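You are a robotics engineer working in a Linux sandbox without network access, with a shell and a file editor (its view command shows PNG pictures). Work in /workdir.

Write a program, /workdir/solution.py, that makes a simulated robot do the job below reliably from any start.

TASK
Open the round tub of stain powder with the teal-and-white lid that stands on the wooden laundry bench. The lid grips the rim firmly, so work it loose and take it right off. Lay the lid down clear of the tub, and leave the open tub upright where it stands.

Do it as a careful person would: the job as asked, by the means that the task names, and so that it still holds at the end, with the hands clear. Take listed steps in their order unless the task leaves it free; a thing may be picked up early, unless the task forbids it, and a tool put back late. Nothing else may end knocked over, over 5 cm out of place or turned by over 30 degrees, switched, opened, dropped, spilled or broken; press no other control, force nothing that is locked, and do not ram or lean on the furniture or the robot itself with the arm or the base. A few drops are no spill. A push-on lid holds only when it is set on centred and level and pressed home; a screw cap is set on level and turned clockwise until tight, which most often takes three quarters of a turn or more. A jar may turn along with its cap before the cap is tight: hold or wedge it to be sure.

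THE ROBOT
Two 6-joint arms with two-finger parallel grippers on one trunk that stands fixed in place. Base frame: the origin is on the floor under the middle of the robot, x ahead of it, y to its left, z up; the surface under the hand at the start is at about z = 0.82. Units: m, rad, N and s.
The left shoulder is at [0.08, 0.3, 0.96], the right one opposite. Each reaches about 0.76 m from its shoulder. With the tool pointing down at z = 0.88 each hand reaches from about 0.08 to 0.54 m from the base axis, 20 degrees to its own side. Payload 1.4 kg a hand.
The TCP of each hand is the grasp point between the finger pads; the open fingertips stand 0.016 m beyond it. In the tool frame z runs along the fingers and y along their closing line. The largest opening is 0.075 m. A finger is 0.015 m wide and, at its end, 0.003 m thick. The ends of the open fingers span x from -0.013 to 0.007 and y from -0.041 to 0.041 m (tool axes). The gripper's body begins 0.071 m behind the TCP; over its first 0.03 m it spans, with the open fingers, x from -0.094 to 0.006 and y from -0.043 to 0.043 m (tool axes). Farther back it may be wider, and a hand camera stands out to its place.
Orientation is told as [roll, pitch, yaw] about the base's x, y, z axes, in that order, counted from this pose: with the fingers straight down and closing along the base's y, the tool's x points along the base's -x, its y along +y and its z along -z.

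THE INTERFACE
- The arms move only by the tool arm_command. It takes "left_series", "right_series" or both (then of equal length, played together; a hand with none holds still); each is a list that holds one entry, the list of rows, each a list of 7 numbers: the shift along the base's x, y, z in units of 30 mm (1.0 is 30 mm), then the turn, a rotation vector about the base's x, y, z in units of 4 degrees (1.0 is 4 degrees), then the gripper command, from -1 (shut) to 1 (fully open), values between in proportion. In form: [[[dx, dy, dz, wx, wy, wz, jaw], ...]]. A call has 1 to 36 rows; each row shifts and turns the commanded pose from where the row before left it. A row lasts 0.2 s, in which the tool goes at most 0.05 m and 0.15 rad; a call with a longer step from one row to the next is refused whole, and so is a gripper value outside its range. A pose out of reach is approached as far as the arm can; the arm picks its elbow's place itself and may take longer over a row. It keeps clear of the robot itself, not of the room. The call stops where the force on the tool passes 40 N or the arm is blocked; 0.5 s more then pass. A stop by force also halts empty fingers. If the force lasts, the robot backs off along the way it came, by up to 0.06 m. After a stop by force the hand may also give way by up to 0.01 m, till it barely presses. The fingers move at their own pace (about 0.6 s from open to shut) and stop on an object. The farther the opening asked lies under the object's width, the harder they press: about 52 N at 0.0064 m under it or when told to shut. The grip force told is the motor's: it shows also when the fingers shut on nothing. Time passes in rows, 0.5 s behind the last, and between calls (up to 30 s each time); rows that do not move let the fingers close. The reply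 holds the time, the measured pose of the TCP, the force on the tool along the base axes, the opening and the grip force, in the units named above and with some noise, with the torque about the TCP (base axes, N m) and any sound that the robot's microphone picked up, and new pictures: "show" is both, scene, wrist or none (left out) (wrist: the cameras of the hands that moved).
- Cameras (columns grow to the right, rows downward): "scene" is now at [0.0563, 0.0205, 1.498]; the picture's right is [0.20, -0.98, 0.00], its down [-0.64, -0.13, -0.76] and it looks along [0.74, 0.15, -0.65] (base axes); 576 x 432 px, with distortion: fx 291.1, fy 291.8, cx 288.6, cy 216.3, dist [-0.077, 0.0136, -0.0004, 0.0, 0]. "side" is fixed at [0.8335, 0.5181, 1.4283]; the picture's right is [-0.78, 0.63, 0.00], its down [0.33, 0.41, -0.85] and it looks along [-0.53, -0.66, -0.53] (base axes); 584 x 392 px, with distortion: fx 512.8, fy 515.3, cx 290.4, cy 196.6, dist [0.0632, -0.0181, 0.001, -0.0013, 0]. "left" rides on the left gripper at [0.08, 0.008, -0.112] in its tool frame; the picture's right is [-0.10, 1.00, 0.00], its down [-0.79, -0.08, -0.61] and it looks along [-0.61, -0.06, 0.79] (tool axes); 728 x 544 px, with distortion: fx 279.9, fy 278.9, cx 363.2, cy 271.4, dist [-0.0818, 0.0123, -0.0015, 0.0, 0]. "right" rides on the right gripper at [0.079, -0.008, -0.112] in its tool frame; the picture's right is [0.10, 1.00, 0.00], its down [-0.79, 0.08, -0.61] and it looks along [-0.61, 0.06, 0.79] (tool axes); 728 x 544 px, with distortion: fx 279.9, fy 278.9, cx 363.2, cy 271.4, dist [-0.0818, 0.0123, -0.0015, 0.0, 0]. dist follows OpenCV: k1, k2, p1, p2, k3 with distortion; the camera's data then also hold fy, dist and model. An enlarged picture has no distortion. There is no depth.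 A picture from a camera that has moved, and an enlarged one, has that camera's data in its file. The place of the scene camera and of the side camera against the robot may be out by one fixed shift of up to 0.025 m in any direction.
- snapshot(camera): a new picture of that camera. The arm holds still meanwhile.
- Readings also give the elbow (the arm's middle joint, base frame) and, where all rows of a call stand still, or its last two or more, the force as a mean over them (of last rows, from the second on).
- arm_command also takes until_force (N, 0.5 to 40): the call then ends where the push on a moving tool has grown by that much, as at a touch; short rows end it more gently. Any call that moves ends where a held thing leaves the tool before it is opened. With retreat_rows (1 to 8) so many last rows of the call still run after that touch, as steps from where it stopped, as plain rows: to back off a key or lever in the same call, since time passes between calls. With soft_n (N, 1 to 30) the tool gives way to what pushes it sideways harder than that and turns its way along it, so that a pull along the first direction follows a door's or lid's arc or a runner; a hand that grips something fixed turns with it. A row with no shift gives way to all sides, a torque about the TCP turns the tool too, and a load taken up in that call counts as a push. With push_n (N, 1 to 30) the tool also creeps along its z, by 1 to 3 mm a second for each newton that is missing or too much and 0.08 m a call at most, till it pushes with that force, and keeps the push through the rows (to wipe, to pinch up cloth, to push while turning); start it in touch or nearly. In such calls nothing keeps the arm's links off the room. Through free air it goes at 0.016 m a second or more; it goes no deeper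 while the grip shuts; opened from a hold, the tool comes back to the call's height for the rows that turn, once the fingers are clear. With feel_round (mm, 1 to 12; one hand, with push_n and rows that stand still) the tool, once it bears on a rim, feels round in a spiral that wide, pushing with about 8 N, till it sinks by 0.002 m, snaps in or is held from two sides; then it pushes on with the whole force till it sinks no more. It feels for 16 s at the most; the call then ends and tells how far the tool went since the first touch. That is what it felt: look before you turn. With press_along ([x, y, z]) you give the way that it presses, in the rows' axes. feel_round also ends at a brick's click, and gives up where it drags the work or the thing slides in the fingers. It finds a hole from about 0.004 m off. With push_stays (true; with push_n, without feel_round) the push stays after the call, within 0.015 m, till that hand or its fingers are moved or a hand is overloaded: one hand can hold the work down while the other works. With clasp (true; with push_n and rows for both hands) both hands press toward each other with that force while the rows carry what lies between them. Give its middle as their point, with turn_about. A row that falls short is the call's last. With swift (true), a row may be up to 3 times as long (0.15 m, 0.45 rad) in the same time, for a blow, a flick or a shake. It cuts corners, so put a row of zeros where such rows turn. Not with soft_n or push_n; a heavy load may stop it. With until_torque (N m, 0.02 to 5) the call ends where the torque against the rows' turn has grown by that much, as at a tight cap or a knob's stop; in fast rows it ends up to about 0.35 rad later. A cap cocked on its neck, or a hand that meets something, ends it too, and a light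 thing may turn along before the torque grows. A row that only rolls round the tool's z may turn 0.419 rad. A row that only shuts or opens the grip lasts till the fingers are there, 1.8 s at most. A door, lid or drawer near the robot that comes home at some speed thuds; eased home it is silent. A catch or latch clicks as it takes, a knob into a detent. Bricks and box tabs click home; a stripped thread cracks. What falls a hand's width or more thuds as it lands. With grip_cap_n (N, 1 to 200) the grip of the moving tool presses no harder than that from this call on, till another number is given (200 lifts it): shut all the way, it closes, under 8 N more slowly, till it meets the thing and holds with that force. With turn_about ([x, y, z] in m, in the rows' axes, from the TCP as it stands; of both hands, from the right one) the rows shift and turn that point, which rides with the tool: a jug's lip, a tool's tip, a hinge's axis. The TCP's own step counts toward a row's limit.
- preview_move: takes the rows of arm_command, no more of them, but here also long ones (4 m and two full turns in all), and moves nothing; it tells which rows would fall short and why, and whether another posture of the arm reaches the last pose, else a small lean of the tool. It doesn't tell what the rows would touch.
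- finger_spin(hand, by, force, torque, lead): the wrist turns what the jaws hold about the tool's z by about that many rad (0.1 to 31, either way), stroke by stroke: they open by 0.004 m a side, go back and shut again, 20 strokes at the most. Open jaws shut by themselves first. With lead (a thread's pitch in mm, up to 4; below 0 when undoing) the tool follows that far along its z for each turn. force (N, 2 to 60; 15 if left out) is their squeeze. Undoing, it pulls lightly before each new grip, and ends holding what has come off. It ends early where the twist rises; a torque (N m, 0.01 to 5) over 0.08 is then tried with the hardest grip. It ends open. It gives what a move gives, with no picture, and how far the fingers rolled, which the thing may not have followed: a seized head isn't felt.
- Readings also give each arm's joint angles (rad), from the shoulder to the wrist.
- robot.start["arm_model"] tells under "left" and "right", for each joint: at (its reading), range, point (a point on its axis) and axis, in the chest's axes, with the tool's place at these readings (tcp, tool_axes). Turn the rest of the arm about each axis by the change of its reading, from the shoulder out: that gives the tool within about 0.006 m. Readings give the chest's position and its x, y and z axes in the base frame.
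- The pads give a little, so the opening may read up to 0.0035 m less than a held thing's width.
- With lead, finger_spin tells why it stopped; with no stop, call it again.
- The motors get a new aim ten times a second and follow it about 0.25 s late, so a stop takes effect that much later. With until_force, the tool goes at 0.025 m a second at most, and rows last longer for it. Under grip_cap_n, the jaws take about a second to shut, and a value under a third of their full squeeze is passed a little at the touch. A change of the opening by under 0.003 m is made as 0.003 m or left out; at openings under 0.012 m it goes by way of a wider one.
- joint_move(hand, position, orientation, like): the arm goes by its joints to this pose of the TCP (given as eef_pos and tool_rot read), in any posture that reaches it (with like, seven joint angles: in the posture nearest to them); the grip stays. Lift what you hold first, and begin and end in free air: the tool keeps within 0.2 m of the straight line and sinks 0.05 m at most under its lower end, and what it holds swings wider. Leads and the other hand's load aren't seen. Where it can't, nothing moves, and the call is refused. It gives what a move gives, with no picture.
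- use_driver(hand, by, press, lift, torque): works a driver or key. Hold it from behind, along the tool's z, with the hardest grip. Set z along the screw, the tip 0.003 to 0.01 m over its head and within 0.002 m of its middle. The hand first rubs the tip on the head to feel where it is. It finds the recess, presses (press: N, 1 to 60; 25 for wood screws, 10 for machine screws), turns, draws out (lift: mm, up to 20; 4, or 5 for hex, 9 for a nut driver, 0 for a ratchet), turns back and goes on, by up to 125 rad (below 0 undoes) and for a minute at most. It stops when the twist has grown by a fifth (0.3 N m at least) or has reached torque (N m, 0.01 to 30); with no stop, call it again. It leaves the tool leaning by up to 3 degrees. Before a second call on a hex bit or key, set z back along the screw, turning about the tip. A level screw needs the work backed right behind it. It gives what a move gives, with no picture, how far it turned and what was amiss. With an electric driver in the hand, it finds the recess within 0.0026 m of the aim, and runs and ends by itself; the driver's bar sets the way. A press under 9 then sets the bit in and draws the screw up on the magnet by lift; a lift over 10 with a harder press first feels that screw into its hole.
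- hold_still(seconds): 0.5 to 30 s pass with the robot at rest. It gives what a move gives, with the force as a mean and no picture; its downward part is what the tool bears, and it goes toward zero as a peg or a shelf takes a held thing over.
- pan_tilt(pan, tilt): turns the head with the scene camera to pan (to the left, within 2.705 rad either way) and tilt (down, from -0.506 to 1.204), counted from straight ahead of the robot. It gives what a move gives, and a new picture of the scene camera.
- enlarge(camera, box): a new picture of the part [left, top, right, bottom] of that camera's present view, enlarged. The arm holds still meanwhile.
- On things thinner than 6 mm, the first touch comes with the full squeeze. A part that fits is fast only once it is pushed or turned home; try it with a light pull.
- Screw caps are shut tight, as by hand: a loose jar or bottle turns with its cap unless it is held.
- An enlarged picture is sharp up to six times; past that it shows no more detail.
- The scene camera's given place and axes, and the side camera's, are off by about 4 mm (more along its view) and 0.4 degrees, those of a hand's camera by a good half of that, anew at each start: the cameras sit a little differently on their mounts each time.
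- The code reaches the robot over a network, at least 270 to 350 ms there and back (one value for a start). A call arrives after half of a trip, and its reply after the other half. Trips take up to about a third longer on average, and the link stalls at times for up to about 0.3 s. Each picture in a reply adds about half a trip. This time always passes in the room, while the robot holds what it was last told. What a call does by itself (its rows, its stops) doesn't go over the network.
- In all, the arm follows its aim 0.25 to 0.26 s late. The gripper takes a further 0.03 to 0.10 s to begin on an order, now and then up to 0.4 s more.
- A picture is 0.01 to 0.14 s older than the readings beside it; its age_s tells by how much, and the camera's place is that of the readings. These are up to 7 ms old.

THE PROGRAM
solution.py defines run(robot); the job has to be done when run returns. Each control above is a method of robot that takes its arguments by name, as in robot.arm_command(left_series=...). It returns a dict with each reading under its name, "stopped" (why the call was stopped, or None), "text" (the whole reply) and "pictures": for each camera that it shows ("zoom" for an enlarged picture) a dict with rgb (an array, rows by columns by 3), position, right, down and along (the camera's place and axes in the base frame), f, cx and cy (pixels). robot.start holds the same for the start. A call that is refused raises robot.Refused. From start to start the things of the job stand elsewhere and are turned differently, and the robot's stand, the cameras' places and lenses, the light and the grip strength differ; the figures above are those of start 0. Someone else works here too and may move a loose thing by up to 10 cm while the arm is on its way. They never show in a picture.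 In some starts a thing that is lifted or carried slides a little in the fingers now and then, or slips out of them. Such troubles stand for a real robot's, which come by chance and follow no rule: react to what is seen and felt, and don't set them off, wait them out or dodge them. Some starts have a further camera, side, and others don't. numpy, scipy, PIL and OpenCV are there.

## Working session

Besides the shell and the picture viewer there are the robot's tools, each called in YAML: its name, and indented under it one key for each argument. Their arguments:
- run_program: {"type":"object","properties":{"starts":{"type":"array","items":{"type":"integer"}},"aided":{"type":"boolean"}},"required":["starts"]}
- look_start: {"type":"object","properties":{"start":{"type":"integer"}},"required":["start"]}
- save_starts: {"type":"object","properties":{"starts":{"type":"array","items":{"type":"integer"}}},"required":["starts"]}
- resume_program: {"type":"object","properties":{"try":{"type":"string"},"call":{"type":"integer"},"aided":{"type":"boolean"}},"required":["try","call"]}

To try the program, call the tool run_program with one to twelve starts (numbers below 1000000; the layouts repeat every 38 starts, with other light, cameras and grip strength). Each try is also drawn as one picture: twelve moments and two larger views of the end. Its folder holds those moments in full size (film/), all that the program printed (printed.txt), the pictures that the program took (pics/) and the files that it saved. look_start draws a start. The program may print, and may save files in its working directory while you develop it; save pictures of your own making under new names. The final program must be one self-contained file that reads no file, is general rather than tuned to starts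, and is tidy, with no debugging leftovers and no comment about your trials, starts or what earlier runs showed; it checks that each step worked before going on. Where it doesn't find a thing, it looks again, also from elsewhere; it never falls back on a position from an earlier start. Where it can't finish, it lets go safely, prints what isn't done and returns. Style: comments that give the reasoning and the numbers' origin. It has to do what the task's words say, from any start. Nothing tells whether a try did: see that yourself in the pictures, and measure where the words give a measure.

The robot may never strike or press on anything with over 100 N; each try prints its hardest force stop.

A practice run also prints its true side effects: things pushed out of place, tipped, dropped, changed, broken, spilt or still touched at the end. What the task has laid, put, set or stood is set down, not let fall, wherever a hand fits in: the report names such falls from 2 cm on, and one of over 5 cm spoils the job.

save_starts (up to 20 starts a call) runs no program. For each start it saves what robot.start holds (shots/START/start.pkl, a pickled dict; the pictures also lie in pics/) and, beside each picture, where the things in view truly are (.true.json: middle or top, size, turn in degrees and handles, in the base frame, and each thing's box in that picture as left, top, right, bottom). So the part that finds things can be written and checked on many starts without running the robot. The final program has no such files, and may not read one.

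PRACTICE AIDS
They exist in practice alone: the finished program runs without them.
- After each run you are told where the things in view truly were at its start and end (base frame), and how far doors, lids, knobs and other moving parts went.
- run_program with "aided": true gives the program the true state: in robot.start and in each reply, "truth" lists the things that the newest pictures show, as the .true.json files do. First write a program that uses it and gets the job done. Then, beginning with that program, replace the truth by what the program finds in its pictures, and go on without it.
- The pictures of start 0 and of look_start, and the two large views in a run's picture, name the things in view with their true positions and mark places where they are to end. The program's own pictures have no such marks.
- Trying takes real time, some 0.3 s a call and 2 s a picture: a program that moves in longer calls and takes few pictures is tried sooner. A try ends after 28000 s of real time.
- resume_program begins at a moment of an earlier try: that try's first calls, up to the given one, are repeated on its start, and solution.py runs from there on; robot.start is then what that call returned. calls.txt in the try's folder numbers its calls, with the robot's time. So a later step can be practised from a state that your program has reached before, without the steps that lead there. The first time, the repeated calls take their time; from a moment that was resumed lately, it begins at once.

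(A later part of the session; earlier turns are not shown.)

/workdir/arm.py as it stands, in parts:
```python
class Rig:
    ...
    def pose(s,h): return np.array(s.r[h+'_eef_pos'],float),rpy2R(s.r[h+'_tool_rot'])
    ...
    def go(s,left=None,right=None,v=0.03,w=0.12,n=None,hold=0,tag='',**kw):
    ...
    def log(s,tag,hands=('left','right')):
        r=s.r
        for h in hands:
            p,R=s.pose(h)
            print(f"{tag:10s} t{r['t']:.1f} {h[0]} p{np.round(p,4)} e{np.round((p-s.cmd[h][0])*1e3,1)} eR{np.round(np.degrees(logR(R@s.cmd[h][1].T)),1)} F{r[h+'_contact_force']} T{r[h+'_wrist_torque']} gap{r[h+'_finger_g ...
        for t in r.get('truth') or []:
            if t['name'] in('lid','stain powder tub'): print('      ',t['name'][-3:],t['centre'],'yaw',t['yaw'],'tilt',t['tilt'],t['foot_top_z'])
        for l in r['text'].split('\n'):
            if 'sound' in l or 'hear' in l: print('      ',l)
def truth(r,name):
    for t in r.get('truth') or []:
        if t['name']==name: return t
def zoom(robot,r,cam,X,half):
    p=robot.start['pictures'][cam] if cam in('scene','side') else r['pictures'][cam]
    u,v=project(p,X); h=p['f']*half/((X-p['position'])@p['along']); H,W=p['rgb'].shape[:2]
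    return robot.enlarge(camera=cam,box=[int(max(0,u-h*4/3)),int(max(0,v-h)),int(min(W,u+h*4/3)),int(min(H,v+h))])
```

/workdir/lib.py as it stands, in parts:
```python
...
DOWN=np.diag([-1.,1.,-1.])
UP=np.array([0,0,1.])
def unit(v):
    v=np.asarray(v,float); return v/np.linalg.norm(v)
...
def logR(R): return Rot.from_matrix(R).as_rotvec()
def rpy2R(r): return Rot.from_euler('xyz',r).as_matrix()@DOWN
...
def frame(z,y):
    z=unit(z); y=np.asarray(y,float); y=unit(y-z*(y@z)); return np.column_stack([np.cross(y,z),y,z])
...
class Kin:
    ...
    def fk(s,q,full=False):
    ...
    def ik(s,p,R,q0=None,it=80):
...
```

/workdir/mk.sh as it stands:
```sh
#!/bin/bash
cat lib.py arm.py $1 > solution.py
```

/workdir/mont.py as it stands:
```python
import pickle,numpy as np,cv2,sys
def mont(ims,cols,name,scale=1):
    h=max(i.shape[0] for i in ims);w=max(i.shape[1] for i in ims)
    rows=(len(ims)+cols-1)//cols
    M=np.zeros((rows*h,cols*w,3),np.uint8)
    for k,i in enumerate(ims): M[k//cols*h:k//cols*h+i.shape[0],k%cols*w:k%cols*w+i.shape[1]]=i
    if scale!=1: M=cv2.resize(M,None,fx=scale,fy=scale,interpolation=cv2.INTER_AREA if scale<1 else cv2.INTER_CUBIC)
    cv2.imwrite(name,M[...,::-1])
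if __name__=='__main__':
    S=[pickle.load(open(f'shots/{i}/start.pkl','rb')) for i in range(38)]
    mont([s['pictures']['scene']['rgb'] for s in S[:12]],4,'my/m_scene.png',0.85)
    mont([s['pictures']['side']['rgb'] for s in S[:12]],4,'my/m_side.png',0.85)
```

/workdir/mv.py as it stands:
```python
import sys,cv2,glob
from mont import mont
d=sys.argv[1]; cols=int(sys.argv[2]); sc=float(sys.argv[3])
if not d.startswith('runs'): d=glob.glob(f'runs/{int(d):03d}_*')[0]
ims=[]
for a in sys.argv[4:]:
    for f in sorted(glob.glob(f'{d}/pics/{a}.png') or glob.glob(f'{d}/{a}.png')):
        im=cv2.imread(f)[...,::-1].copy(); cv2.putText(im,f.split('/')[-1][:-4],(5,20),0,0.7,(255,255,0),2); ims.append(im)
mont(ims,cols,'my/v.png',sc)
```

```bash
cd /workdir && python3 -c "import matplotlib; print(matplotlib.__version__)"; cat > an4.py <<'E'
from lib import *
import pickle
np.set_printoptions(precision=3,suppress=True,linewidth=200)
s=pickle.load(open('shots/0/start.pkl','rb')); k=Kin(s,'right')
rec=pickle.load(open('runs/007_start0/rec.pkl','rb'))
q0=np.mean([x['q'] for x in rec if x['tag']=='j0'][-1:],0)
print(q0)
for j in range(6):
    A=[]
    for x in rec:
        if x['tag']!=f'j{j}':continue
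        r=x['r'];q=np.array(r['right_joint angles'])[k.idx]
        p,R,J,_=k.fk(q,True)
        tau=J.T@np.r_[r['right_mean force'],r['right_wrist_torque']]
        A.append([(x['q']-q0)[j]*1e3,(q-q0)[j]*1e3,tau[j]])
    A=np.array(A); print('j',j); print(np.round(A[:,0]).astype(int));print(np.round(A[:,1]).astype(int));print(np.round(A[:,2],2))
r=rec[5]['r'];q=np.array(r['right_joint angles'])[k.idx]
print(k.fk(q)[0],r['right_eef_pos'],logR(k.fk(q)[1]@rpy2R(r['right_tool_rot']).T))
E
python3 an4.py
```

```text
[ 0.24   0.312  2.491 -1.232  1.408  1.571]
j 0
[  6  12  18  24  30  24  18  12   6   0  -6 -12 -18 -12  -6   0]
[  3   8  11  17  27  24  22  13   8   1  -4 -13 -18 -15 -11  -4]
[-0.45 -0.35 -0.13 -0.37 -0.37 -0.    0.2   0.49  0.16  0.49  0.2   0.45  0.14 -0.06 -0.08 -0.38]
j 1
[  6  12  18  24  30  24  18  12   6   0  -6 -12 -18 -12  -6   0]
[ 9 13 18 30 41 39 37 32 32 18 13  4 -5 -3 -3  4]
[-1.28 -0.37 -1.09 -1.19 -0.48  0.63  0.91  0.81  1.07  1.53  1.14  0.64  0.58 -0.2  -0.5  -0.83]
j 2
[  8  16  24  32  40  32  24  16   8   0  -8 -16 -24 -16  -8   0]
[14 24 33 41 45 45 45 40 24 21 14  7 -2 -2 -2  3]
[-0.35 -0.52 -0.2  -0.55 -0.52  0.22  0.22  0.69  0.45  0.32  1.16  0.85  0.96 -0.13 -0.72 -0.77]
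j 3
[ 20  40  60  80 100  80  60  40  20   0 -20 -40 -60 -40 -20   0]
[ -2   9  24  45  73  71  59  38  21  -5 -28 -40 -63 -65 -53 -30]
[-0.19 -0.29 -0.1  -0.2   0.01  0.31 -0.01 -0.01  0.45 -0.01  0.17  0.16 -0.14 -0.23 -0.46  0.05]
j 4
[ 20  40  60  80 100  80  60  40  20   0 -20 -40 -60 -40 -20   0]
[ 14  34  49  72  96  88  65  49  28   0  -8 -31 -54 -45 -27  -7]
[-0.03 -0.14 -0.13 -0.04 -0.01  0.11  0.08  0.25 -0.04 -0.06  0.22  0.16  0.13 -0.05 -0.14  0.03]
j 5
[ 20  40  60  80 100  80  60  40  20   0 -20 -40 -60 -40 -20   0]
[ 14  36  49  70  91  85  66  42  26   5 -16 -37 -56 -42 -26  -4]
[-0.07 -0.13 -0.08 -0.1  -0.11  0.01 -0.01 -0.08  0.08 -0.06  0.04  0.06  0.03 -0.08 -0.08 -0.04]
[ 0.496 -0.113  0.999] [0.4959, -0.1127, 0.9994] [-0.     0.    -0.001]Traceback (most recent call last):
  File "<string>", line 1, in <module>
    import matplotlib; print(matplotlib.__version__)
    ^^^^^^^^^^^^^^^^^
ModuleNotFoundError: No module named 'matplotlib'
```

```bash
cd /workdir && cat > e3.py <<'E'
def run(robot):
    g=Rig(robot)
    c=np.array([0.527,0.076,0.82])
    az=np.radians(-45); d=np.array([np.cos(az),np.sin(az),0]); t=np.radians(22)
    z=d*np.cos(t)-UP*np.sin(t)
    R=frame(z,np.cross(UP,d))
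    g.go(left=([0.42,0.25,0.93],DOWN,1),tag='up')
    g.go(left=(c-d*0.10+[0,0,0.075],R,1),tag='near',show='both')
    g.go(left=(c-d*0.03+[0,0,0.065],R,1),v=0.006,tag='touch',show='both')
    zoom(robot,g.r,'side',c+[0,0,0.06]-d*0.03,0.1)
    g.go(left=(None,None,-1),n=1,hold=5,tag='shut',show='both',grip_cap_n=15)
    zoom(robot,g.r,'scene',c+[0,0,0.06]-d*0.03,0.1)
    g.go(left=(None,None,-1),n=1,hold=5,tag='shut',show='both',grip_cap_n=200)
    for i in range(2):
        g.go(left=(g.cmd['left'][0]-d*0.008,None,None),n=3,hold=2,tag='pull',show='wrist')
E
./mk.sh e3.py
```

```text
(no output)
```

run_program:
  starts: [0]
  aided: true

```text
start 0: the program ran to its end; ended at 23 s after 9 calls; force stops 0; side effects: none; picture: runs/008_start0/film.png
truly, at the start (base frame, m): stain powder tub middle [0.527, 0.076, 0.883], turned -170.0 degrees; lid middle [0.527, 0.076, 0.944], turned -170.0 degrees; rack light button middle [0.691, -0.372, 0.836], slid to -0.0 (shut 0.0, open 0.002); rack down button middle [0.716, -0.37, 0.836], slid to -0.0 (shut 0.0, open 0.002); drying rack remote middle [0.732, -0.377, 0.827], turned -85.0 degrees; plastic hanger middle [0.762, 0.438, 0.823], turned -89.0 degrees; rack stop button middle [0.741, -0.368, 0.836], slid to -0.0 (shut 0.0, open 0.002); fan swing button middle [0.718, -0.453, 0.836], slid to -0.0 (shut 0.0, open 0.002); fan remote middle [0.733, -0.462, 0.827], turned -94.0 degrees; rack up button middle [0.766, -0.366, 0.836], slid to -0.0 (shut 0.0, open 0.002); fan speed button middle [0.743, -0.455, 0.836], slid to -0.0 (shut 0.0, open 0.002); sponge middle [0.674, -0.562, 0.836]
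truly, at the end (base frame, m): stain powder tub middle [0.552, 0.056, 0.883], turned -168.0 degrees; lid middle [0.552, 0.056, 0.944], turned -168.0 degrees; rack light button middle [0.691, -0.372, 0.836], slid to -0.0 (shut 0.0, open 0.002); rack down button middle [0.716, -0.37, 0.836], slid to -0.0 (shut 0.0, open 0.002); drying rack remote middle [0.732, -0.377, 0.827], turned -85.0 degrees; rack stop button middle [0.741, -0.368, 0.836], slid to -0.0 (shut 0.0, open 0.002); fan swing button middle [0.718, -0.453, 0.836], slid to -0.0 (shut 0.0, open 0.002); hand towel middle [0.859, 0.062, 0.823], its own corners [[0.648, 0.211, 0.824], [0.658, -0.09, 0.823], [1.061, -0.08, 0.824], [1.05, 0.221, 0.824]], 100% lying open; fan remote middle [0.733, -0.462, 0.827], turned -94.0 degrees; rack up button middle [0.766, -0.366, 0.836], slid to -0.0 (shut 0.0, open 0.002); fan speed button middle [0.743, -0.455, 0.836], slid to -0.0 (shut 0.0, open 0.002); sponge middle [0.674, -0.562, 0.836]; plastic hanger middle [0.762, 0.438, 0.823], turned -89.0 degrees
truly, parts that move: rack light button slides from 0 (shut) to 2 (open) mm: -0 at the start, -0 to -0 on the way, -0 at the end; rack down button slides from 0 (shut) to 2 (open) mm: -0 at the start, -0 to -0 on the way, -0 at the end; rack stop button slides from 0 (shut) to 2 (open) mm: -0 at the start, -0 to -0 on the way, -0 at the end; fan swing button slides from 0 (shut) to 2 (open) mm: -0 at the start, -0 to -0 on the way, -0 at the end; rack up button slides from 0 (shut) to 2 (open) mm: -0 at the start, -0 to -0 on the way, -0 at the end; fan speed button slides from 0 (shut) to 2 (open) mm: -0 at the start, -0 to -0 on the way, -0 at the end
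up         t1.3 l p[0.4166 0.2512 0.9317] e[-3.4  1.2  1.7] eR[-0.3 -0.5 -0.2] F[-7.5, 1.7, -3.0] T[-0.05, -0.07, -0.07] gap0.075 g0.1
       tub [0.527, 0.076, 0.883] yaw -170.0 tilt 0 [0.82, 0.945]
       lid [0.527, 0.076, 0.944] yaw -170.0 tilt 0 [0.939, 0.949]
near       t4.6 l p[0.4576 0.1458 0.8981] e[ 1.3 -0.9  3.1] eR[-0.1 -0.2  0.3] F[-0.6, 0.3, 3.6] T[0.0, 0.16, 0.08] gap0.075 g0.0
       tub [0.527, 0.076, 0.883] yaw -170.0 tilt 0 [0.82, 0.945]
       lid [0.527, 0.076, 0.944] yaw -170.0 tilt 0 [0.939, 0.949]
touch      t8.1 l p[0.5027 0.0998 0.884 ] e[-3.1  2.6 -1. ] eR[ 0.2  0.5 -0.3] F[-4.8, 3.2, 2.1] T[0.0, 0.02, -0.07] gap0.075 g0.0
       tub [0.539, 0.068, 0.883] yaw -168.0 tilt 0 [0.82, 0.945]
       lid [0.539, 0.068, 0.944] yaw -168.0 tilt 0 [0.939, 0.949]
shut       t15.6 l p[0.5026 0.0993 0.8814] e[-3.2  2.1 -3.6] eR[0.4 1.1 0.2] F[-3.9, 1.8, 1.1] T[-0.01, 0.04, -0.02] gap0.0 g17.6
       tub [0.552, 0.056, 0.883] yaw -168.0 tilt 0 [0.82, 0.945]
       lid [0.552, 0.056, 0.944] yaw -168.0 tilt 0 [0.939, 0.949]
shut       t18.4 l p[0.5026 0.0993 0.8814] e[-3.2  2.1 -3.6] eR[0.4 1.1 0.2] F[-3.0, 2.4, 0.9] T[0.02, 0.05, -0.05] gap0.0 g17.4
       tub [0.552, 0.056, 0.883] yaw -168.0 tilt 0 [0.82, 0.945]
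       lid [0.552, 0.056, 0.944] yaw -168.0 tilt 0 [0.939, 0.949]
pull       t20.6 l p[0.4995 0.1026 0.88  ] e[-0.6 -0.3 -5. ] eR[0.4 1.1 0.4] F[3.7, -1.7, -1.9] T[0.03, 0.1, 0.09] gap0.0 g17.7
       tub [0.552, 0.056, 0.883] yaw -168.0 tilt 0 [0.82, 0.945]
       lid [0.552, 0.056, 0.944] yaw -168.0 tilt 0 [0.939, 0.949]
pull       t22.6 l p[0.4935 0.1073 0.8801] e[-1.  -1.2 -4.9] eR[0.3 1.1 0.4] F[3.3, -2.5, -2.5] T[0.0, 0.06, 0.05] gap0.0 g17.6
       tub [0.552, 0.056, 0.883] yaw -168.0 tilt 0 [0.82, 0.945]
       lid [0.552, 0.056, 0.944] yaw -168.0 tilt 0 [0.939, 0.949]
```

```bash
cd /workdir && cat > reach.py <<'E'
import pickle
from lib import *
np.set_printoptions(precision=2,suppress=True,linewidth=200)
s=pickle.load(open('shots/0/start.pkl','rb'))
K={h:Kin(s,h) for h in('left','right')}
KP=np.array([80,80,80,10,10,10.])
def dirv(az,t=0):
    az,t=np.radians([az,t]); return np.array([np.cos(az)*np.cos(t),np.sin(az)*np.cos(t),-np.sin(t)])
def best(k,p,R,F=None):
    out=None
    for q0 in ([0,.8,1.8,-1,1.57,0],[0,.8,1.8,-1,.5,1.5],[0,.8,1.8,-1,.5,-1.5],[0,.8,1.3,.5,.5,0],[0,.8,1.8,-1,2.6,0]):
        q,e=k.ik(p,R,q0,40)
        m=np.min(np.minimum(q-k.rng[:,0],k.rng[:,1]-q))
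        if F is not None:
            J=k.fk(q,True)[2]; qc=q+J[:3].T@F/KP; m=min(m,np.min(np.minimum(qc-k.rng[:,0],k.rng[:,1]-qc)))
        if e<1e-3 and (out is None or m>out[1]): out=(q,m)
        if out is not None and out[1]>0.05: break
    return out
if __name__=='__main__':
  c=np.array([0.527,0.076,0.93])
  for az in (60,70,80,90):
    d=dirv(az)
    for y in (UP,-UP):
        print('B',az,y[2],best(K['right'],c-d*0.066,frame(dirv(az,-10),y),25*d))
    for aa in (0,20,40):
        e=dirv(az-180+aa)
        print('   A',az-180+aa,best(K['left'],c-e*0.05,frame(dirv(az-180+aa,15),np.cross(UP,e)),-25*d))
E
python3 reach.py
```

```text
B 60 1.0 None
B 60 -1.0 None
   A -120 None
   A -100 None
   A -80 (array([ 0.06,  0.55,  1.72,  0.14,  0.35, -0.82]), np.float64(0.015065046318626596))
B 70 1.0 (array([ 0.33,  1.04,  1.78, -1.52,  0.69,  1.78]), np.float64(0.013836173275540764))
B 70 -1.0 None
   A -110 None
   A -90 (array([ 0.05,  0.79,  1.25,  0.91,  0.27, -1.37]), np.float64(0.006708648913080817))
   A -70 (array([ 0.09,  0.43,  1.99, -0.29,  0.51, -0.5 ]), np.float64(0.16031076040541814))
B 80 1.0 (array([ 0.29,  1.15,  1.54, -1.49,  0.5 ,  1.9 ]), np.float64(0.046746043082647626))
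B 80 -1.0 None
   A -100 None
   A -80 (array([ 0.06,  0.55,  1.72,  0.14,  0.35, -0.82]), np.float64(0.07365616841279041))
   A -60 (array([ 0.14,  0.35,  2.16, -0.53,  0.71, -0.32]), np.float64(0.3649930419637814))
B 90 1.0 None
B 90 -1.0 None
   A -90 (array([ 0.05,  0.79,  1.25,  0.91,  0.27, -1.37]), np.float64(0.022560339758365383))
   A -70 (array([ 0.09,  0.43,  1.99, -0.29,  0.51, -0.5 ]), np.float64(0.2521136421651248))
   A -50 (array([ 0.21,  0.28,  2.29, -0.67,  0.93, -0.2 ]), np.float64(0.6025987373893935))
```

```bash
cd /workdir && cat >> arm.py <<'E'
KP=np.array([80,80,80,10,10,10.])
def dirv(az,t=0):
    az,t=np.radians([az,t]); return np.array([np.cos(az)*np.cos(t),np.sin(az)*np.cos(t),-np.sin(t)])
def ff(g,h,pose,F,at=(0,0,0.014)):
    """commanded pose that makes the hand, held at pose, exert F at tool point at"""
    k=g.kin[h]; p,R=pose
    q,e=k.ik(p,R,g.q(h)); J=k.fk(q,True)[2]
    F=np.asarray(F,float)
    qc=q+J.T@np.r_[F,np.cross(R@np.array(at),F)]/KP
    m=np.minimum(qc-k.rng[:,0],k.rng[:,1]-qc)
    if e>1e-3 or m.min()<0: print('   ff limit',h,e,np.round(qc,2))
    return k.fk(np.clip(qc,k.rng[:,0],k.rng[:,1]))
E
cat > e5.py <<'E'
def run(robot):
    g=Rig(robot)
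    d=unit([0.47,0.376,0])
    c=np.array([0.527,0.076,0.944])
    R=frame(d,UP)
    g.go(right=([0.42,-0.2,0.98],DOWN,1),tag='up')
    g.go(right=(c-d*0.14+[0,0,0.03],R,0),tag='horiz')
    g.go(right=(c-d*0.09+[0,0,0.012],R,0),tag='near')
    g.go(right=(c-d*0.06+[0,0,0.012],R,0),v=0.005,tag='touch')
    g.go(right=(None,None,-1),n=1,hold=3,tag='shut',show='scene')
    c=np.array(truth(g.r,'lid')['centre'])
    pa=c+d*0.046
    for t in (80,70,65,60,55,50,45,40):
        z=dirv(-20,t); RA=frame(z,np.cross(UP,dirv(-20)))
        q,e=g.kin['left'].ik(pa+[0,0,0.05],RA)
        if e<1e-4 and q[2]>0.7:break
    print(t,q)
    g.go(left=([0.42,0.28,1.02],RA,-1),tag='Aup')
    g.go(left=(pa-z*0.016+[0,0,0.035],RA,-1),tag='Aover',show='both')
    zoom(robot,g.r,'side',c+[0,0,0.02],0.1)
    zoom(robot,g.r,'scene',c+[0,0,0.02],0.1)
    g.go(left=(pa-z*0.016+[0,0,-0.002],RA,-1),v=0.005,tag='Atouch',show='both')
    zoom(robot,g.r,'side',c+[0,0,0.02],0.1)
    zoom(robot,g.r,'scene',c+[0,0,0.02],0.1)
E
./mk.sh e5.py
cat > last.sh <<'E'
#!/bin/bash
d=$(ls -d /workdir/runs/* | tail -1); echo $d; ls $d/pics | grep png | grep -v ^000 | tr '\n' ' '; echo
E
chmod +x last.sh
```

```text
(no output)
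```

run_program:
  starts: [0]
  aided: true

```text
start 0: the program ran to its end; ended at 21 s after 12 calls; force stops 0; side effects: stain tub is still touched; stain tub/cap is still touched; picture: runs/009_start0/film.png
truly, at the start (base frame, m): stain powder tub middle [0.527, 0.076, 0.883], turned -170.0 degrees; lid middle [0.527, 0.076, 0.944], turned -170.0 degrees; rack light button middle [0.691, -0.372, 0.836], slid to -0.0 (shut 0.0, open 0.002); rack down button middle [0.716, -0.37, 0.836], slid to -0.0 (shut 0.0, open 0.002); drying rack remote middle [0.732, -0.377, 0.827], turned -85.0 degrees; plastic hanger middle [0.762, 0.438, 0.823], turned -89.0 degrees; rack stop button middle [0.741, -0.368, 0.836], slid to -0.0 (shut 0.0, open 0.002); fan swing button middle [0.718, -0.453, 0.836], slid to -0.0 (shut 0.0, open 0.002); fan remote middle [0.733, -0.462, 0.827], turned -94.0 degrees; rack up button middle [0.766, -0.366, 0.836], slid to -0.0 (shut 0.0, open 0.002); fan speed button middle [0.743, -0.455, 0.836], slid to -0.0 (shut 0.0, open 0.002); sponge middle [0.674, -0.562, 0.836]
truly, at the end (base frame, m): stain powder tub middle [0.538, 0.085, 0.883], turned -171.0 degrees; lid middle [0.539, 0.085, 0.945], turned -171.0 degrees; hand towel middle [0.859, 0.062, 0.823], its own corners [[0.648, 0.211, 0.824], [0.658, -0.09, 0.823], [1.061, -0.08, 0.824], [1.05, 0.221, 0.824]], 100% lying open; plastic hanger middle [0.762, 0.438, 0.823], turned -89.0 degrees
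truly, parts that move: rack light button slides from 0 (shut) to 2 (open) mm: -0 at the start, -0 to -0 on the way, -0 at the end; rack down button slides from 0 (shut) to 2 (open) mm: -0 at the start, -0 to -0 on the way, -0 at the end; rack stop button slides from 0 (shut) to 2 (open) mm: -0 at the start, -0 to -0 on the way, -0 at the end; fan swing button slides from 0 (shut) to 2 (open) mm: -0 at the start, -0 to -0 on the way, -0 at the end; rack up button slides from 0 (shut) to 2 (open) mm: -0 at the start, -0 to -0 on the way, -0 at the end; fan speed button slides from 0 (shut) to 2 (open) mm: -0 at the start, -0 to -0 on the way, -0 at the end
up         t1.7 r p[ 0.417  -0.1999  0.9828] e[-3.   0.1  2.8] eR[ 0.5 -0.7  0.2] F[-8.2, -1.1, -3.7] T[0.03, -0.07, 0.02] gap0.075 g0.0
       tub [0.527, 0.076, 0.883] yaw -170.0 tilt 0 [0.82, 0.945]
       lid [0.527, 0.076, 0.944] yaw -170.0 tilt 0 [0.939, 0.949]
horiz      t5.7 r p[ 0.4181 -0.0116  0.9779] e[ 0.4 -0.1  3.9] eR[-0.2 -0.7 -0.2] F[-2.1, -1.4, 4.0] T[-0.04, 0.12, -0.05] gap0.038 g0.1
       tub [0.527, 0.076, 0.883] yaw -170.0 tilt 0 [0.82, 0.945]
       lid [0.527, 0.076, 0.944] yaw -170.0 tilt 0 [0.939, 0.949]
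near       t6.9 r p[0.4559 0.0178 0.9615] e[-0.8 -2.   5.5] eR[ 0.1 -1.1  0.1] F[-4.0, -2.7, 3.3] T[0.08, -0.13, 0.02] gap0.038 g0.0
       tub [0.527, 0.076, 0.883] yaw -170.0 tilt 0 [0.82, 0.945]
       lid [0.527, 0.076, 0.944] yaw -170.0 tilt 0 [0.939, 0.949]
touch      t8.9 r p[0.4773 0.0367 0.9613] e[-2.8 -1.8  5.3] eR[ 0.2 -1.1  0.2] F[-4.9, -3.5, 1.9] T[0.02, -0.04, 0.03] gap0.038 g0.0
       tub [0.536, 0.084, 0.883] yaw -170.0 tilt 0 [0.82, 0.945]
       lid [0.536, 0.084, 0.944] yaw -170.0 tilt 0 [0.939, 0.949]
shut       t10.7 r p[0.4775 0.0366 0.9609] e[-2.6 -1.9  4.9] eR[ 0.1 -1.2  0.2] F[-2.5, -2.6, 2.2] T[-0.17, -0.04, 0.01] gap0.0085 g52.3
       tub [0.537, 0.085, 0.883] yaw -170.0 tilt 1 [0.82, 0.946]
       lid [0.538, 0.085, 0.945] yaw -170.0 tilt 1 [0.939, 0.95]
55 [ 3.47455506e-01  7.55990932e-01  7.94725728e-01  9.80121967e-01
  1.56999251e+00 -1.37300301e-03]
Aup        t13.0 l p[0.4204 0.279  1.019 ] e[ 0.4 -1.  -1. ] eR[0.3 0.6 0.4] F[5.0, -0.9, 3.3] T[0.0, 0.06, 0.08] gap0.0 g35.9
       tub [0.537, 0.085, 0.883] yaw -170.0 tilt 1 [0.82, 0.946]
       lid [0.538, 0.085, 0.945] yaw -170.0 tilt 1 [0.939, 0.95]
Aover      t15.5 l p[0.5624 0.1185 0.9982] e[-2.9  1.6  5.1] eR[-0.1 -0.6 -0.3] F[-12.1, 5.0, -4.6] T[-0.01, -0.09, -0.05] gap0.0 g37.3
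       tub [0.537, 0.085, 0.883] yaw -170.0 tilt 1 [0.82, 0.946]
       lid [0.538, 0.085, 0.945] yaw -170.0 tilt 1 [0.939, 0.95]
Atouch     t19.1 l p[0.5671 0.1162 0.9687] e[ 1.8 -0.7 12.6] eR[-0.4 -1.3 -0.3] F[7.1, -3.5, 7.3] T[0.05, 0.1, -0.05] gap0.0 g36.1
       tub [0.538, 0.085, 0.883] yaw -171.0 tilt 1 [0.82, 0.947]
       lid [0.539, 0.085, 0.945] yaw -171.0 tilt 1 [0.939, 0.951]
```

```bash
cd /workdir && ./last.sh; python3 mv.py $(ls -d runs/* | tail -1) 3 0.8 '*_zoom' '01*_left'
```

```text
/workdir/runs/009_start0
006_scene.png 008_left.png 008_scene.png 009_zoom.png 010_zoom.png 011_left.png 011_scene.png 012_zoom.png 013_zoom.png 
```

View /workdir/my/v.png

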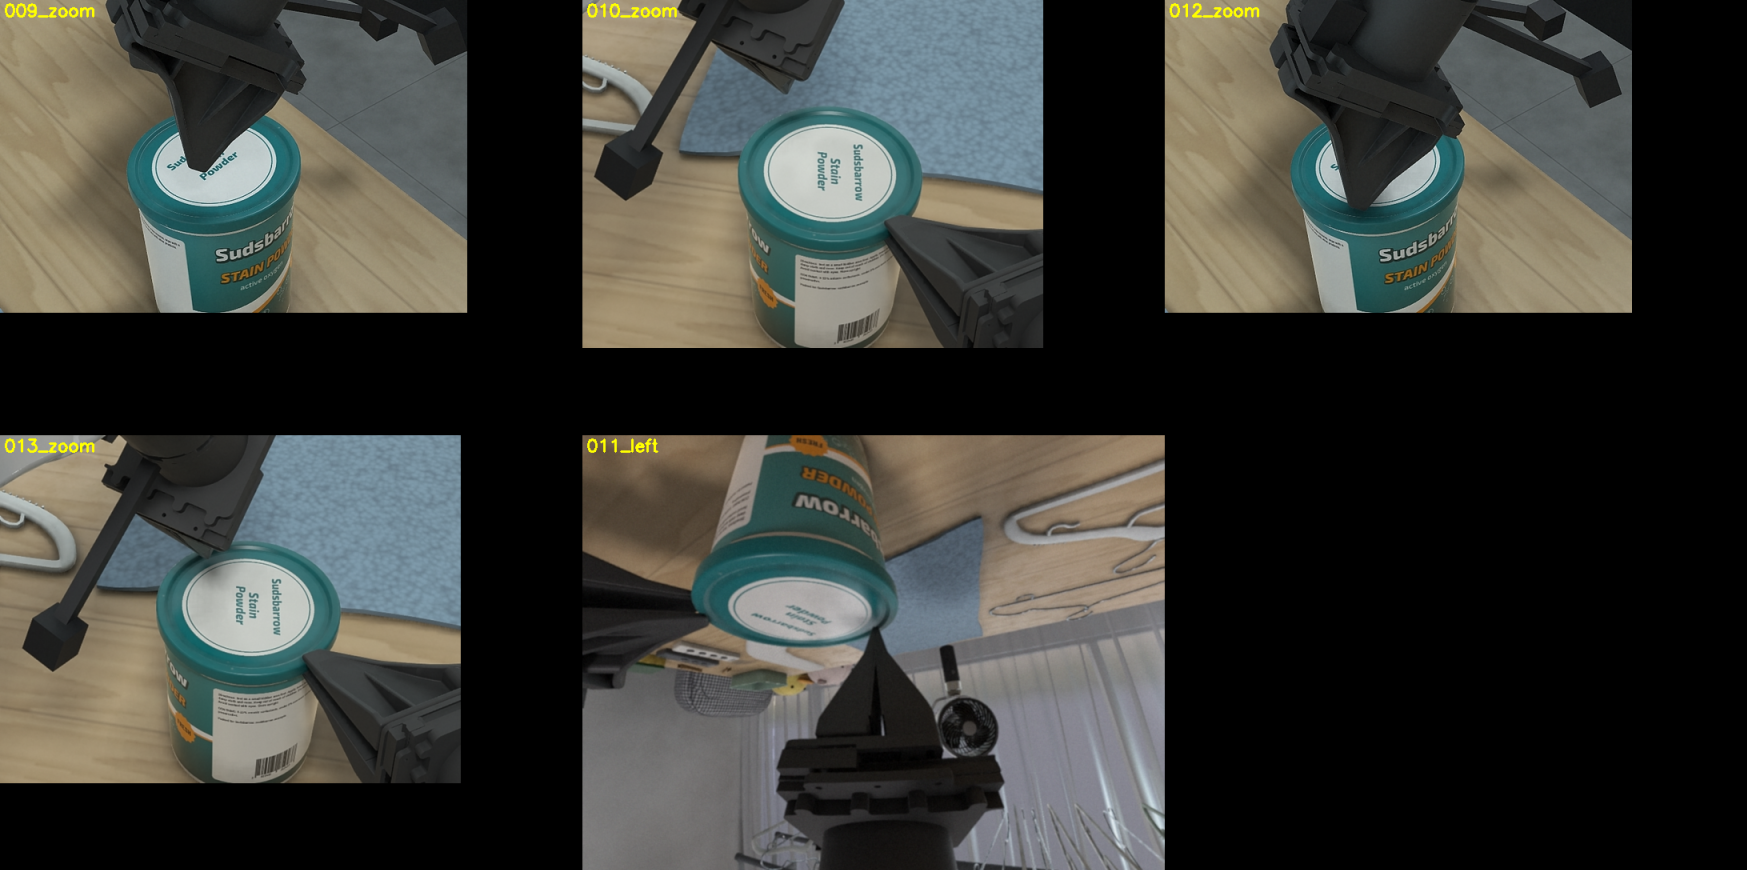

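```bash
cd /workdir && python3 - <<'E'
s=open('arm.py').read()
s=s.replace("""        for t in r.get('truth') or []:
            if t['name'] in('lid','stain powder tub'): print('      ',t['name'][-3:],t['centre'],'yaw',t['yaw'],'tilt',t['tilt'],t['foot_top_z'])
""","""        o=' '.join(f"{t['name'][-3:]} {t['centre']} y{t['yaw']:.0f} t{t['tilt']}" for t in r.get('truth') or [] if t['name'] in('lid','stain powder tub'))
        if o and o!=getattr(s,'o',''): print('      ',o)
        s.o=o
""")
open('arm.py','w').write(s)
s=open('e5.py').read()
s=s[:s.index("    g.go(left=(pa-z*0.016+[0,0,0.035]")]
s+='''    g.go(left=(pa-z*0.016+[0,0,0.035],RA,-1),tag='Aover')
    g.go(left=(pa-z*0.016+[0,0,-0.002],RA,-1),v=0.005,tag='Atouch')
    A=g.pose('left');B=g.pose('right')
    for P in (10,20,28):
        g.go(left=(*ff(g,'left',A,-P*UP),None),n=4,hold=2,tag=f'P{P}')
    for F in (2,4,6,8,10,12,14,16,18):
        g.go(right=(*ff(g,'right',B,F*(UP-0.7*d)),None),n=4,hold=2,tag=f'F{F}',show='wrist')
        l,t=truth(g.r,'lid'),truth(g.r,'stain powder tub')
        if g.r['stopped'] or l is None or t['tilt']>6 or l['tilt']>6: break
    print(g.r['text'])
    zoom(robot,g.r,'side',c+[0,0,0.0],0.12)
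    zoom(robot,g.r,'scene',c+[0,0,0.0],0.12)
'''
open('e5.py','w').write(s)
E
./mk.sh e5.py
```

```text
(no output)
```

run_program:
  starts: [0]
  aided: true

```text
start 0: the program ran to its end; ended at 45 s after 22 calls; force stops 0; side effects: stain tub tipped; stain tub was pushed out of place; picture: runs/010_start0/film.png
truly, at the start (base frame, m): stain powder tub middle [0.527, 0.076, 0.883], turned -170.0 degrees; lid middle [0.527, 0.076, 0.944], turned -170.0 degrees; rack light button middle [0.691, -0.372, 0.836], slid to -0.0 (shut 0.0, open 0.002); rack down button middle [0.716, -0.37, 0.836], slid to -0.0 (shut 0.0, open 0.002); drying rack remote middle [0.732, -0.377, 0.827], turned -85.0 degrees; plastic hanger middle [0.762, 0.438, 0.823], turned -89.0 degrees; rack stop button middle [0.741, -0.368, 0.836], slid to -0.0 (shut 0.0, open 0.002); fan swing button middle [0.718, -0.453, 0.836], slid to -0.0 (shut 0.0, open 0.002); fan remote middle [0.733, -0.462, 0.827], turned -94.0 degrees; rack up button middle [0.766, -0.366, 0.836], slid to -0.0 (shut 0.0, open 0.002); fan speed button middle [0.743, -0.455, 0.836], slid to -0.0 (shut 0.0, open 0.002); sponge middle [0.674, -0.562, 0.836]
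truly, at the end (base frame, m): stain powder tub middle [0.198, -0.123, 0.096], turned -35.0 degrees; plastic hanger middle [0.762, 0.438, 0.823], turned -89.0 degrees; hand towel middle [0.859, 0.062, 0.823], its own corners [[0.648, 0.211, 0.824], [0.658, -0.09, 0.823], [1.061, -0.08, 0.824], [1.05, 0.221, 0.824]], 100% lying open
truly, parts that move: rack light button slides from 0 (shut) to 2 (open) mm: -0 at the start, -0 to -0 on the way, -0 at the end; rack down button slides from 0 (shut) to 2 (open) mm: -0 at the start, -0 to -0 on the way, -0 at the end; rack stop button slides from 0 (shut) to 2 (open) mm: -0 at the start, -0 to -0 on the way, -0 at the end; fan swing button slides from 0 (shut) to 2 (open) mm: -0 at the start, -0 to -0 on the way, -0 at the end; rack up button slides from 0 (shut) to 2 (open) mm: -0 at the start, -0 to -0 on the way, -0 at the end; fan speed button slides from 0 (shut) to 2 (open) mm: -0 at the start, -0 to -0 on the way, -0 at the end
-6.9] T[-0.23, -0.04, -0.12] gap0.0084 g51.6
   ff limit right 1.6124538065956212e-07 [ 0.56  0.55  2.21 -1.56  1.43  1.61]
F10        t34.9 r p[0.4771 0.0367 0.9655] e[ 10.4   1.6 -91.7] eR[-11.7  12.6  -2.1] F[4.4, 3.9, -10.2] T[-0.29, -0.03, -0.12] gap0.0084 g51.6
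   ff limit right 1.9270541413518481e-07 [ 0.56  0.54  2.21 -1.61  1.42  1.61]
F12        t37.1 r p[0.4774 0.0364 0.9666] e[ 12.2   1.2 -99.5] eR[-12.6  13.2  -2.6] F[5.9, 5.0, -10.7] T[-0.39, -0.01, -0.18] gap0.0084 g52.0
   ff limit right 2.537233294628431e-07 [ 0.56  0.53  2.2  -1.66  1.41  1.62]
F14        t39.3 r p[0.4772 0.0372 0.9674] e[  13.6    1.9 -107.6] eR[-13.4  13.9  -2.9] F[5.2, 4.2, -14.3] T[-0.32, -0.15, -0.19] gap0.0084 g52.1
       tub [0.537, 0.085, 0.883] y-170 t1 lid [0.537, 0.086, 0.945] y-170 t1
   ff limit right 2.555523634368738e-07 [ 0.56  0.51  2.2  -1.71  1.41  1.63]
F16        t41.5 r p[0.4765 0.0379 0.97  ] e[  14.6    2.6 -113.8] eR[-14.4  14.6  -3.2] F[4.3, 2.9, -13.1] T[-0.35, -0.16, -0.16] gap0.0085 g52.1
       tub [0.535, 0.085, 0.884] y-170 t2 lid [0.537, 0.086, 0.946] y-170 t2
   ff limit right 3.8470624154640505e-07 [ 0.56  0.5   2.19 -1.76  1.4   1.64]
STOPPED stopped in row 6 (right hand): the held thing left the tool; the commanded pose is now the measured one
F18        t43.8 r p[0.4682 0.0411 1.046 ] e[  8.2   5.9 -46.7] eR[-6.3  6.9 -1.5] F[0.9, 0.5, 2.4] T[0.02, 0.01, 0.06] gap0.0 g40.1
       tub [0.382, -0.043, 0.87] y-170 t86 lid [0.375, 0.018, 0.875] y-170 t85
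t: 43.8
left_eef_pos: [0.503, 0.1456, 0.8618]
left_tool_rot: [0.019, -0.228, -0.354]
left_contact_force: [-0.8, 0.4, -0.5]
left_mean force: [0.27, 0.29, 17.49]
left_wrist_torque: [-0.02, -0.07, -0.01]
left_finger_gap: 0.0
left_grasp_force: 36.2
left_joint angles: [0.342, 0.794, 0.0, 1.173, 0.946, 1.587, -0.012]
left_elbow: [0.2559, 0.23, 1.1449]
right_eef_pos: [0.4682, 0.0411, 1.046]
right_tool_rot: [1.816, -0.005, -0.852]
right_contact_force: [0.9, 0.5, 2.4]
right_mean force: [3.07, 1.63, -10.55]
right_wrist_torque: [0.02, 0.01, 0.06]
right_finger_gap: 0.0
right_grasp_force: 40.1
right_joint angles: [0.569, 0.52, 0.0, 2.215, -1.412, 1.422, 1.604]
right_elbow: [0.187, -0.2191, 1.1889]
right joints allow a turn about the tool's z of: [0.349, -3.491]
chest position: [-0.0001, -0.0, 0.96]
chest axes: [[1.0, 0.0, 0.0001], [0.0, 1.0, 0.0], [-0.0001, 0.0, 1.0]]
head pan, tilt: [0.197, 0.71]
stopped in row 6 (right hand): the held thing left the tool; the commanded pose is now the measured one
```

```bash
cd /workdir && ./last.sh; grep -A40 Atouch $(ls -d runs/* | tail -1)/printed.txt | grep -v '^left_\|^right_\|^chest\|^head' ; python3 mv.py $(ls -d runs/* | tail -1) 3 0.8 '*_zoom'
```

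```text
/workdir/runs/010_start0
006_scene.png 015_right.png 016_right.png 017_right.png 019_right.png 020_right.png 021_right.png 023_right.png 024_right.png 025_right.png 027_zoom.png 028_zoom.png 
Atouch     t18.0 l p[0.567  0.1169 0.9683] e[ 1.7  0.  12.2] eR[-0.4 -1.1 -0.2] F[5.1, -1.3, 8.0] T[0.03, 0.18, -0.01] gap0.0 g36.1
       tub [0.538, 0.085, 0.883] y-170 t1 lid [0.538, 0.085, 0.945] y-170 t1
P10        t20.0 l p[0.5655 0.1188 0.9657] e[ 34.3 -11.1  54.9] eR[ -4.1 -11.7   0. ] F[-0.7, 0.2, 8.8] T[-0.03, -0.06, 0.0] gap0.0 g36.8
       tub [0.537, 0.085, 0.883] y-170 t0 lid [0.538, 0.086, 0.945] y-170 t0
P20        t22.1 l p[0.5621 0.1202 0.9604] e[ 73.  -24.9  95.7] eR[ -7.9 -22.7   0. ] F[-0.4, 0.0, 18.1] T[0.04, -0.22, 0.03] gap0.0 g36.7
       tub [0.537, 0.086, 0.883] y-170 t0 lid [0.537, 0.086, 0.944] y-170 t0
P28        t24.1 l p[0.5609 0.12   0.953 ] e[108.3 -38.3 116.5] eR[-11.1 -31.2  -0.2] F[1.8, -0.4, 25.3] T[0.01, -0.24, 0.02] gap0.0 g35.6
F2         t26.1 r p[0.4775 0.0371 0.9618] e[  0.2  -0.1 -19.8] eR[-3.1  2.3 -0.3] F[1.5, 0.9, -0.9] T[-0.21, -0.02, -0.02] gap0.0084 g51.8
F4         t28.3 r p[0.477  0.0374 0.9628] e[  1.3   0.1 -39.6] eR[-5.5  5.3 -0.7] F[2.1, 2.6, -3.6] T[-0.26, -0.03, -0.03] gap0.0084 g52.4
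F6         t30.5 r p[0.4773 0.0373 0.9636] e[  4.2   0.5 -59.4] eR[-7.9  8.1 -1.1] F[4.4, 2.4, -5.1] T[-0.25, 0.05, -0.04] gap0.0084 g52.1
F8         t32.7 r p[0.4776 0.0367 0.9646] e[  8.2   1.  -78.7] eR[-10.2  11.   -1.7] F[3.6, 2.6, -6.9] T[-0.23, -0.04, -0.12] gap0.0084 g51.6
   ff limit right 1.6124538065956212e-07 [ 0.56  0.55  2.21 -1.56  1.43  1.61]
F10        t34.9 r p[0.4771 0.0367 0.9655] e[ 10.4   1.6 -91.7] eR[-11.7  12.6  -2.1] F[4.4, 3.9, -10.2] T[-0.29, -0.03, -0.12] gap0.0084 g51.6
   ff limit right 1.9270541413518481e-07 [ 0.56  0.54  2.21 -1.61  1.42  1.61]
F12        t37.1 r p[0.4774 0.0364 0.9666] e[ 12.2   1.2 -99.5] eR[-12.6  13.2  -2.6] F[5.9, 5.0, -10.7] T[-0.39, -0.01, -0.18] gap0.0084 g52.0
   ff limit right 2.537233294628431e-07 [ 0.56  0.53  2.2  -1.66  1.41  1.62]
F14        t39.3 r p[0.4772 0.0372 0.9674] e[  13.6    1.9 -107.6] eR[-13.4  13.9  -2.9] F[5.2, 4.2, -14.3] T[-0.32, -0.15, -0.19] gap0.0084 g52.1
       tub [0.537, 0.085, 0.883] y-170 t1 lid [0.537, 0.086, 0.945] y-170 t1
   ff limit right 2.555523634368738e-07 [ 0.56  0.51  2.2  -1.71  1.41  1.63]
F16        t41.5 r p[0.4765 0.0379 0.97  ] e[  14.6    2.6 -113.8] eR[-14.4  14.6  -3.2] F[4.3, 2.9, -13.1] T[-0.35, -0.16, -0.16] gap0.0085 g52.1
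       tub [0.535, 0.085, 0.884] y-170 t2 lid [0.537, 0.086, 0.946] y-170 t2
   ff limit right 3.8470624154640505e-07 [ 0.56  0.5   2.19 -1.76  1.4   1.64]
STOPPED stopped in row 6 (right hand): the held thing left the tool; the commanded pose is now the measured one
F18        t43.8 r p[0.4682 0.0411 1.046 ] e[  8.2   5.9 -46.7] eR[-6.3  6.9 -1.5] F[0.9, 0.5, 2.4] T[0.02, 0.01, 0.06] gap0.0 g40.1
       tub [0.382, -0.043, 0.87] y-170 t86 lid [0.375, 0.018, 0.875] y-170 t85
t: 43.8
```

View /workdir/my/v.png

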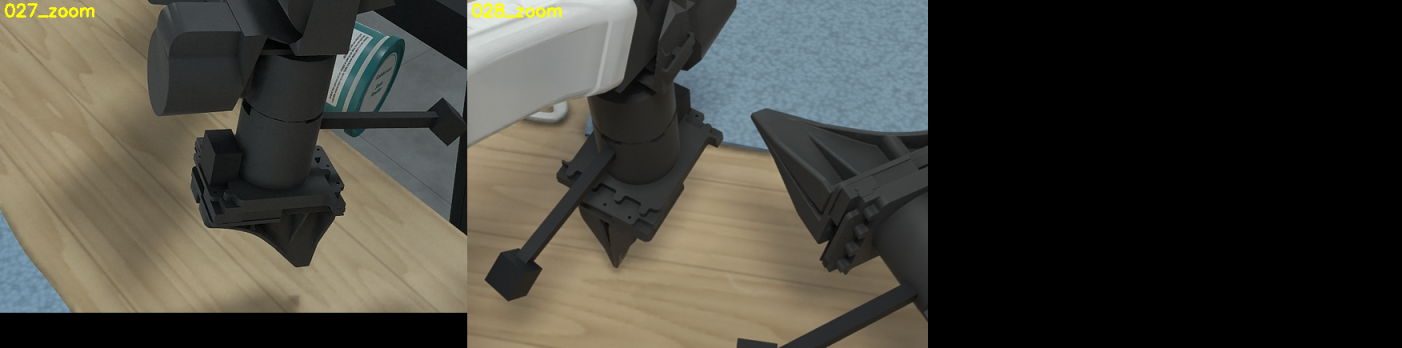

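```bash
cd /workdir && cat >> arm.py <<'E'
def jaw(gap): return float(np.clip(gap/0.0375-1,-1,1))
def settle(g,h,p,R,n=3,tol=0.0015,tag='settle',**kw):
    for i in range(n):
        e=p-g.pose(h)[0]
        if np.linalg.norm(e)<tol:break
        g.go(**{h:(g.cmd[h][0]+e,None,None)},n=2,hold=1,tag=tag,**kw)
E
cat > e6.py <<'E'
def run(robot):
    g=Rig(robot)
    c=np.array([0.527,0.076,0.])
    d=dirv(78); RB=frame(dirv(78,-10),UP)
    e=dirv(-72); RA=frame(dirv(-72,15),np.cross(UP,e))
    hB=0.912+0.005+0.017; hA=0.912+0.004+0.014
    g.go(right=([0.42,-0.25,0.98],DOWN,1),left=([0.42,0.3,0.95],DOWN,1),tag='up')
    g.go(right=(c-d*0.10+UP*(hB+0.02),RB,jaw(0.012)),left=(c-e*0.11+UP*hA,RA,1),tag='near')
    g.go(right=(c-d*0.08+UP*hB,RB,None),left=(c-e*0.06+UP*hA,RA,1),tag='near',v=0.01,show='both')
    zoom(robot,g.r,'scene',c+UP*0.92,0.1)
    g.go(right=(c-d*0.06+UP*hB,RB,None),left=(c-e*0.044+UP*hA,RA,1),tag='touch',v=0.004,show='both')
    zoom(robot,g.r,'scene',c+UP*0.92,0.1)
    zoom(robot,g.r,'right',g.pose('right')[0]+d*0.016,0.04)
E
./mk.sh e6.py
```

```text
(no output)
```

run_program:
  starts: [0]
  aided: true

```text
start 0: the program ran to its end; ended at 12 s after 7 calls; force stops 0; side effects: stain tub is still touched; stain tub/cap is still touched; picture: runs/011_start0/film.png
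truly, at the start (base frame, m): stain powder tub middle [0.527, 0.076, 0.883], turned -170.0 degrees; lid middle [0.527, 0.076, 0.944], turned -170.0 degrees; rack light button middle [0.691, -0.372, 0.836], slid to -0.0 (shut 0.0, open 0.002); rack down button middle [0.716, -0.37, 0.836], slid to -0.0 (shut 0.0, open 0.002); drying rack remote middle [0.732, -0.377, 0.827], turned -85.0 degrees; plastic hanger middle [0.762, 0.438, 0.823], turned -89.0 degrees; rack stop button middle [0.741, -0.368, 0.836], slid to -0.0 (shut 0.0, open 0.002); fan swing button middle [0.718, -0.453, 0.836], slid to -0.0 (shut 0.0, open 0.002); fan remote middle [0.733, -0.462, 0.827], turned -94.0 degrees; rack up button middle [0.766, -0.366, 0.836], slid to -0.0 (shut 0.0, open 0.002); fan speed button middle [0.743, -0.455, 0.836], slid to -0.0 (shut 0.0, open 0.002); sponge middle [0.674, -0.562, 0.836]
truly, at the end (base frame, m): stain powder tub middle [0.533, 0.078, 0.883], turned -167.0 degrees; lid middle [0.533, 0.078, 0.944], turned -167.0 degrees; hand towel middle [0.859, 0.062, 0.823], its own corners [[0.648, 0.211, 0.824], [0.658, -0.09, 0.823], [1.061, -0.08, 0.824], [1.05, 0.221, 0.824]], 100% lying open; plastic hanger middle [0.762, 0.438, 0.823], turned -89.0 degrees; rack light button middle [0.691, -0.372, 0.836], slid to -0.0 (shut 0.0, open 0.002); rack down button middle [0.716, -0.37, 0.836], slid to -0.0 (shut 0.0, open 0.002); rack stop button middle [0.741, -0.368, 0.836], slid to -0.0 (shut 0.0, open 0.002); sock middle [0.86, -0.258, 0.825], its own corners (two of the hem, then the upper outer ends) [[0.716, -0.13, 0.829], [0.795, -0.321, 0.822], [1.042, -0.341, 0.823], [1.041, -0.261, 0.825]], the middle of its top edge [0.812, -0.237, 0.822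], 100% lying open; drying rack remote middle [0.732, -0.377, 0.827], turned -85.0 degrees; rack up button middle [0.766, -0.366, 0.836], slid to -0.0 (shut 0.0, open 0.002)
truly, parts that move: rack light button slides from 0 (shut) to 2 (open) mm: -0 at the start, -0 to -0 on the way, -0 at the end; rack down button slides from 0 (shut) to 2 (open) mm: -0 at the start, -0 to -0 on the way, -0 at the end; rack stop button slides from 0 (shut) to 2 (open) mm: -0 at the start, -0 to -0 on the way, -0 at the end; fan swing button slides from 0 (shut) to 2 (open) mm: -0 at the start, -0 to -0 on the way, -0 at the end; rack up button slides from 0 (shut) to 2 (open) mm: -0 at the start, -0 to -0 on the way, -0 at the end; fan speed button slides from 0 (shut) to 2 (open) mm: -0 at the start, -0 to -0 on the way, -0 at the end
up         t1.6 l p[0.4169 0.2989 0.9525] e[-3.1 -1.1  2.5] eR[-0.2 -0.3 -0.3] F[-7.9, 0.0, -3.3] T[-0.04, -0.08, -0.02] gap0.075 g0.1
up         t1.6 r p[ 0.4179 -0.2504  0.9812] e[-2.1 -0.4  1.2] eR[ 0.5 -0.3  0.2] F[-7.9, -2.0, -3.2] T[0.05, -0.05, 0.09] gap0.075 g0.1
       tub [0.527, 0.076, 0.883] y-170 t0 lid [0.527, 0.076, 0.944] y-170 t0
near       t5.5 l p[0.4954 0.178  0.9349] e[ 2.4 -2.6  4.9] eR[ 0.2 -0.6  0.1] F[-0.4, 0.9, 3.3] T[0.1, 0.07, 0.07] gap0.075 g0.0
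near       t5.5 r p[ 0.5051 -0.0238  0.959 ] e[-1.1 -2.   5. ] eR[-0.6 -0.3 -0.1] F[-4.6, -0.4, 2.9] T[-0.07, 0.02, 0.04] gap0.0121 g0.1
near       t7.3 l p[0.5058 0.1326 0.931 ] e[-2.7 -0.5  1. ] eR[-0.3  0.1 -0.3] F[-2.4, 1.6, -0.8] T[0.0, -0.01, -0.11] gap0.075 g0.0
near       t7.3 r p[ 0.5081 -0.0053  0.939 ] e[-2.3 -3.   5. ] eR[-0.1 -0.3  0.2] F[-3.7, -1.8, 2.6] T[0.0, 0.04, 0.05] gap0.0121 g0.0
touch      t10.1 l p[0.512  0.1256 0.9318] e[-1.4  7.8  1.8] eR[-0.1  0.4  1. ] F[-4.2, 4.4, 1.6] T[-0.01, 0.0, -0.03] gap0.075 g0.1
touch      t10.1 r p[0.517  0.0063 0.9399] e[  2.5 -11.    5.9] eR[ 0.1 -0.6 -0.9] F[-7.1, -5.7, 3.9] T[0.02, -0.02, 0.03] gap0.0121 g0.1
       tub [0.533, 0.078, 0.883] y-167 t0 lid [0.533, 0.078, 0.944] y-167 t0
```

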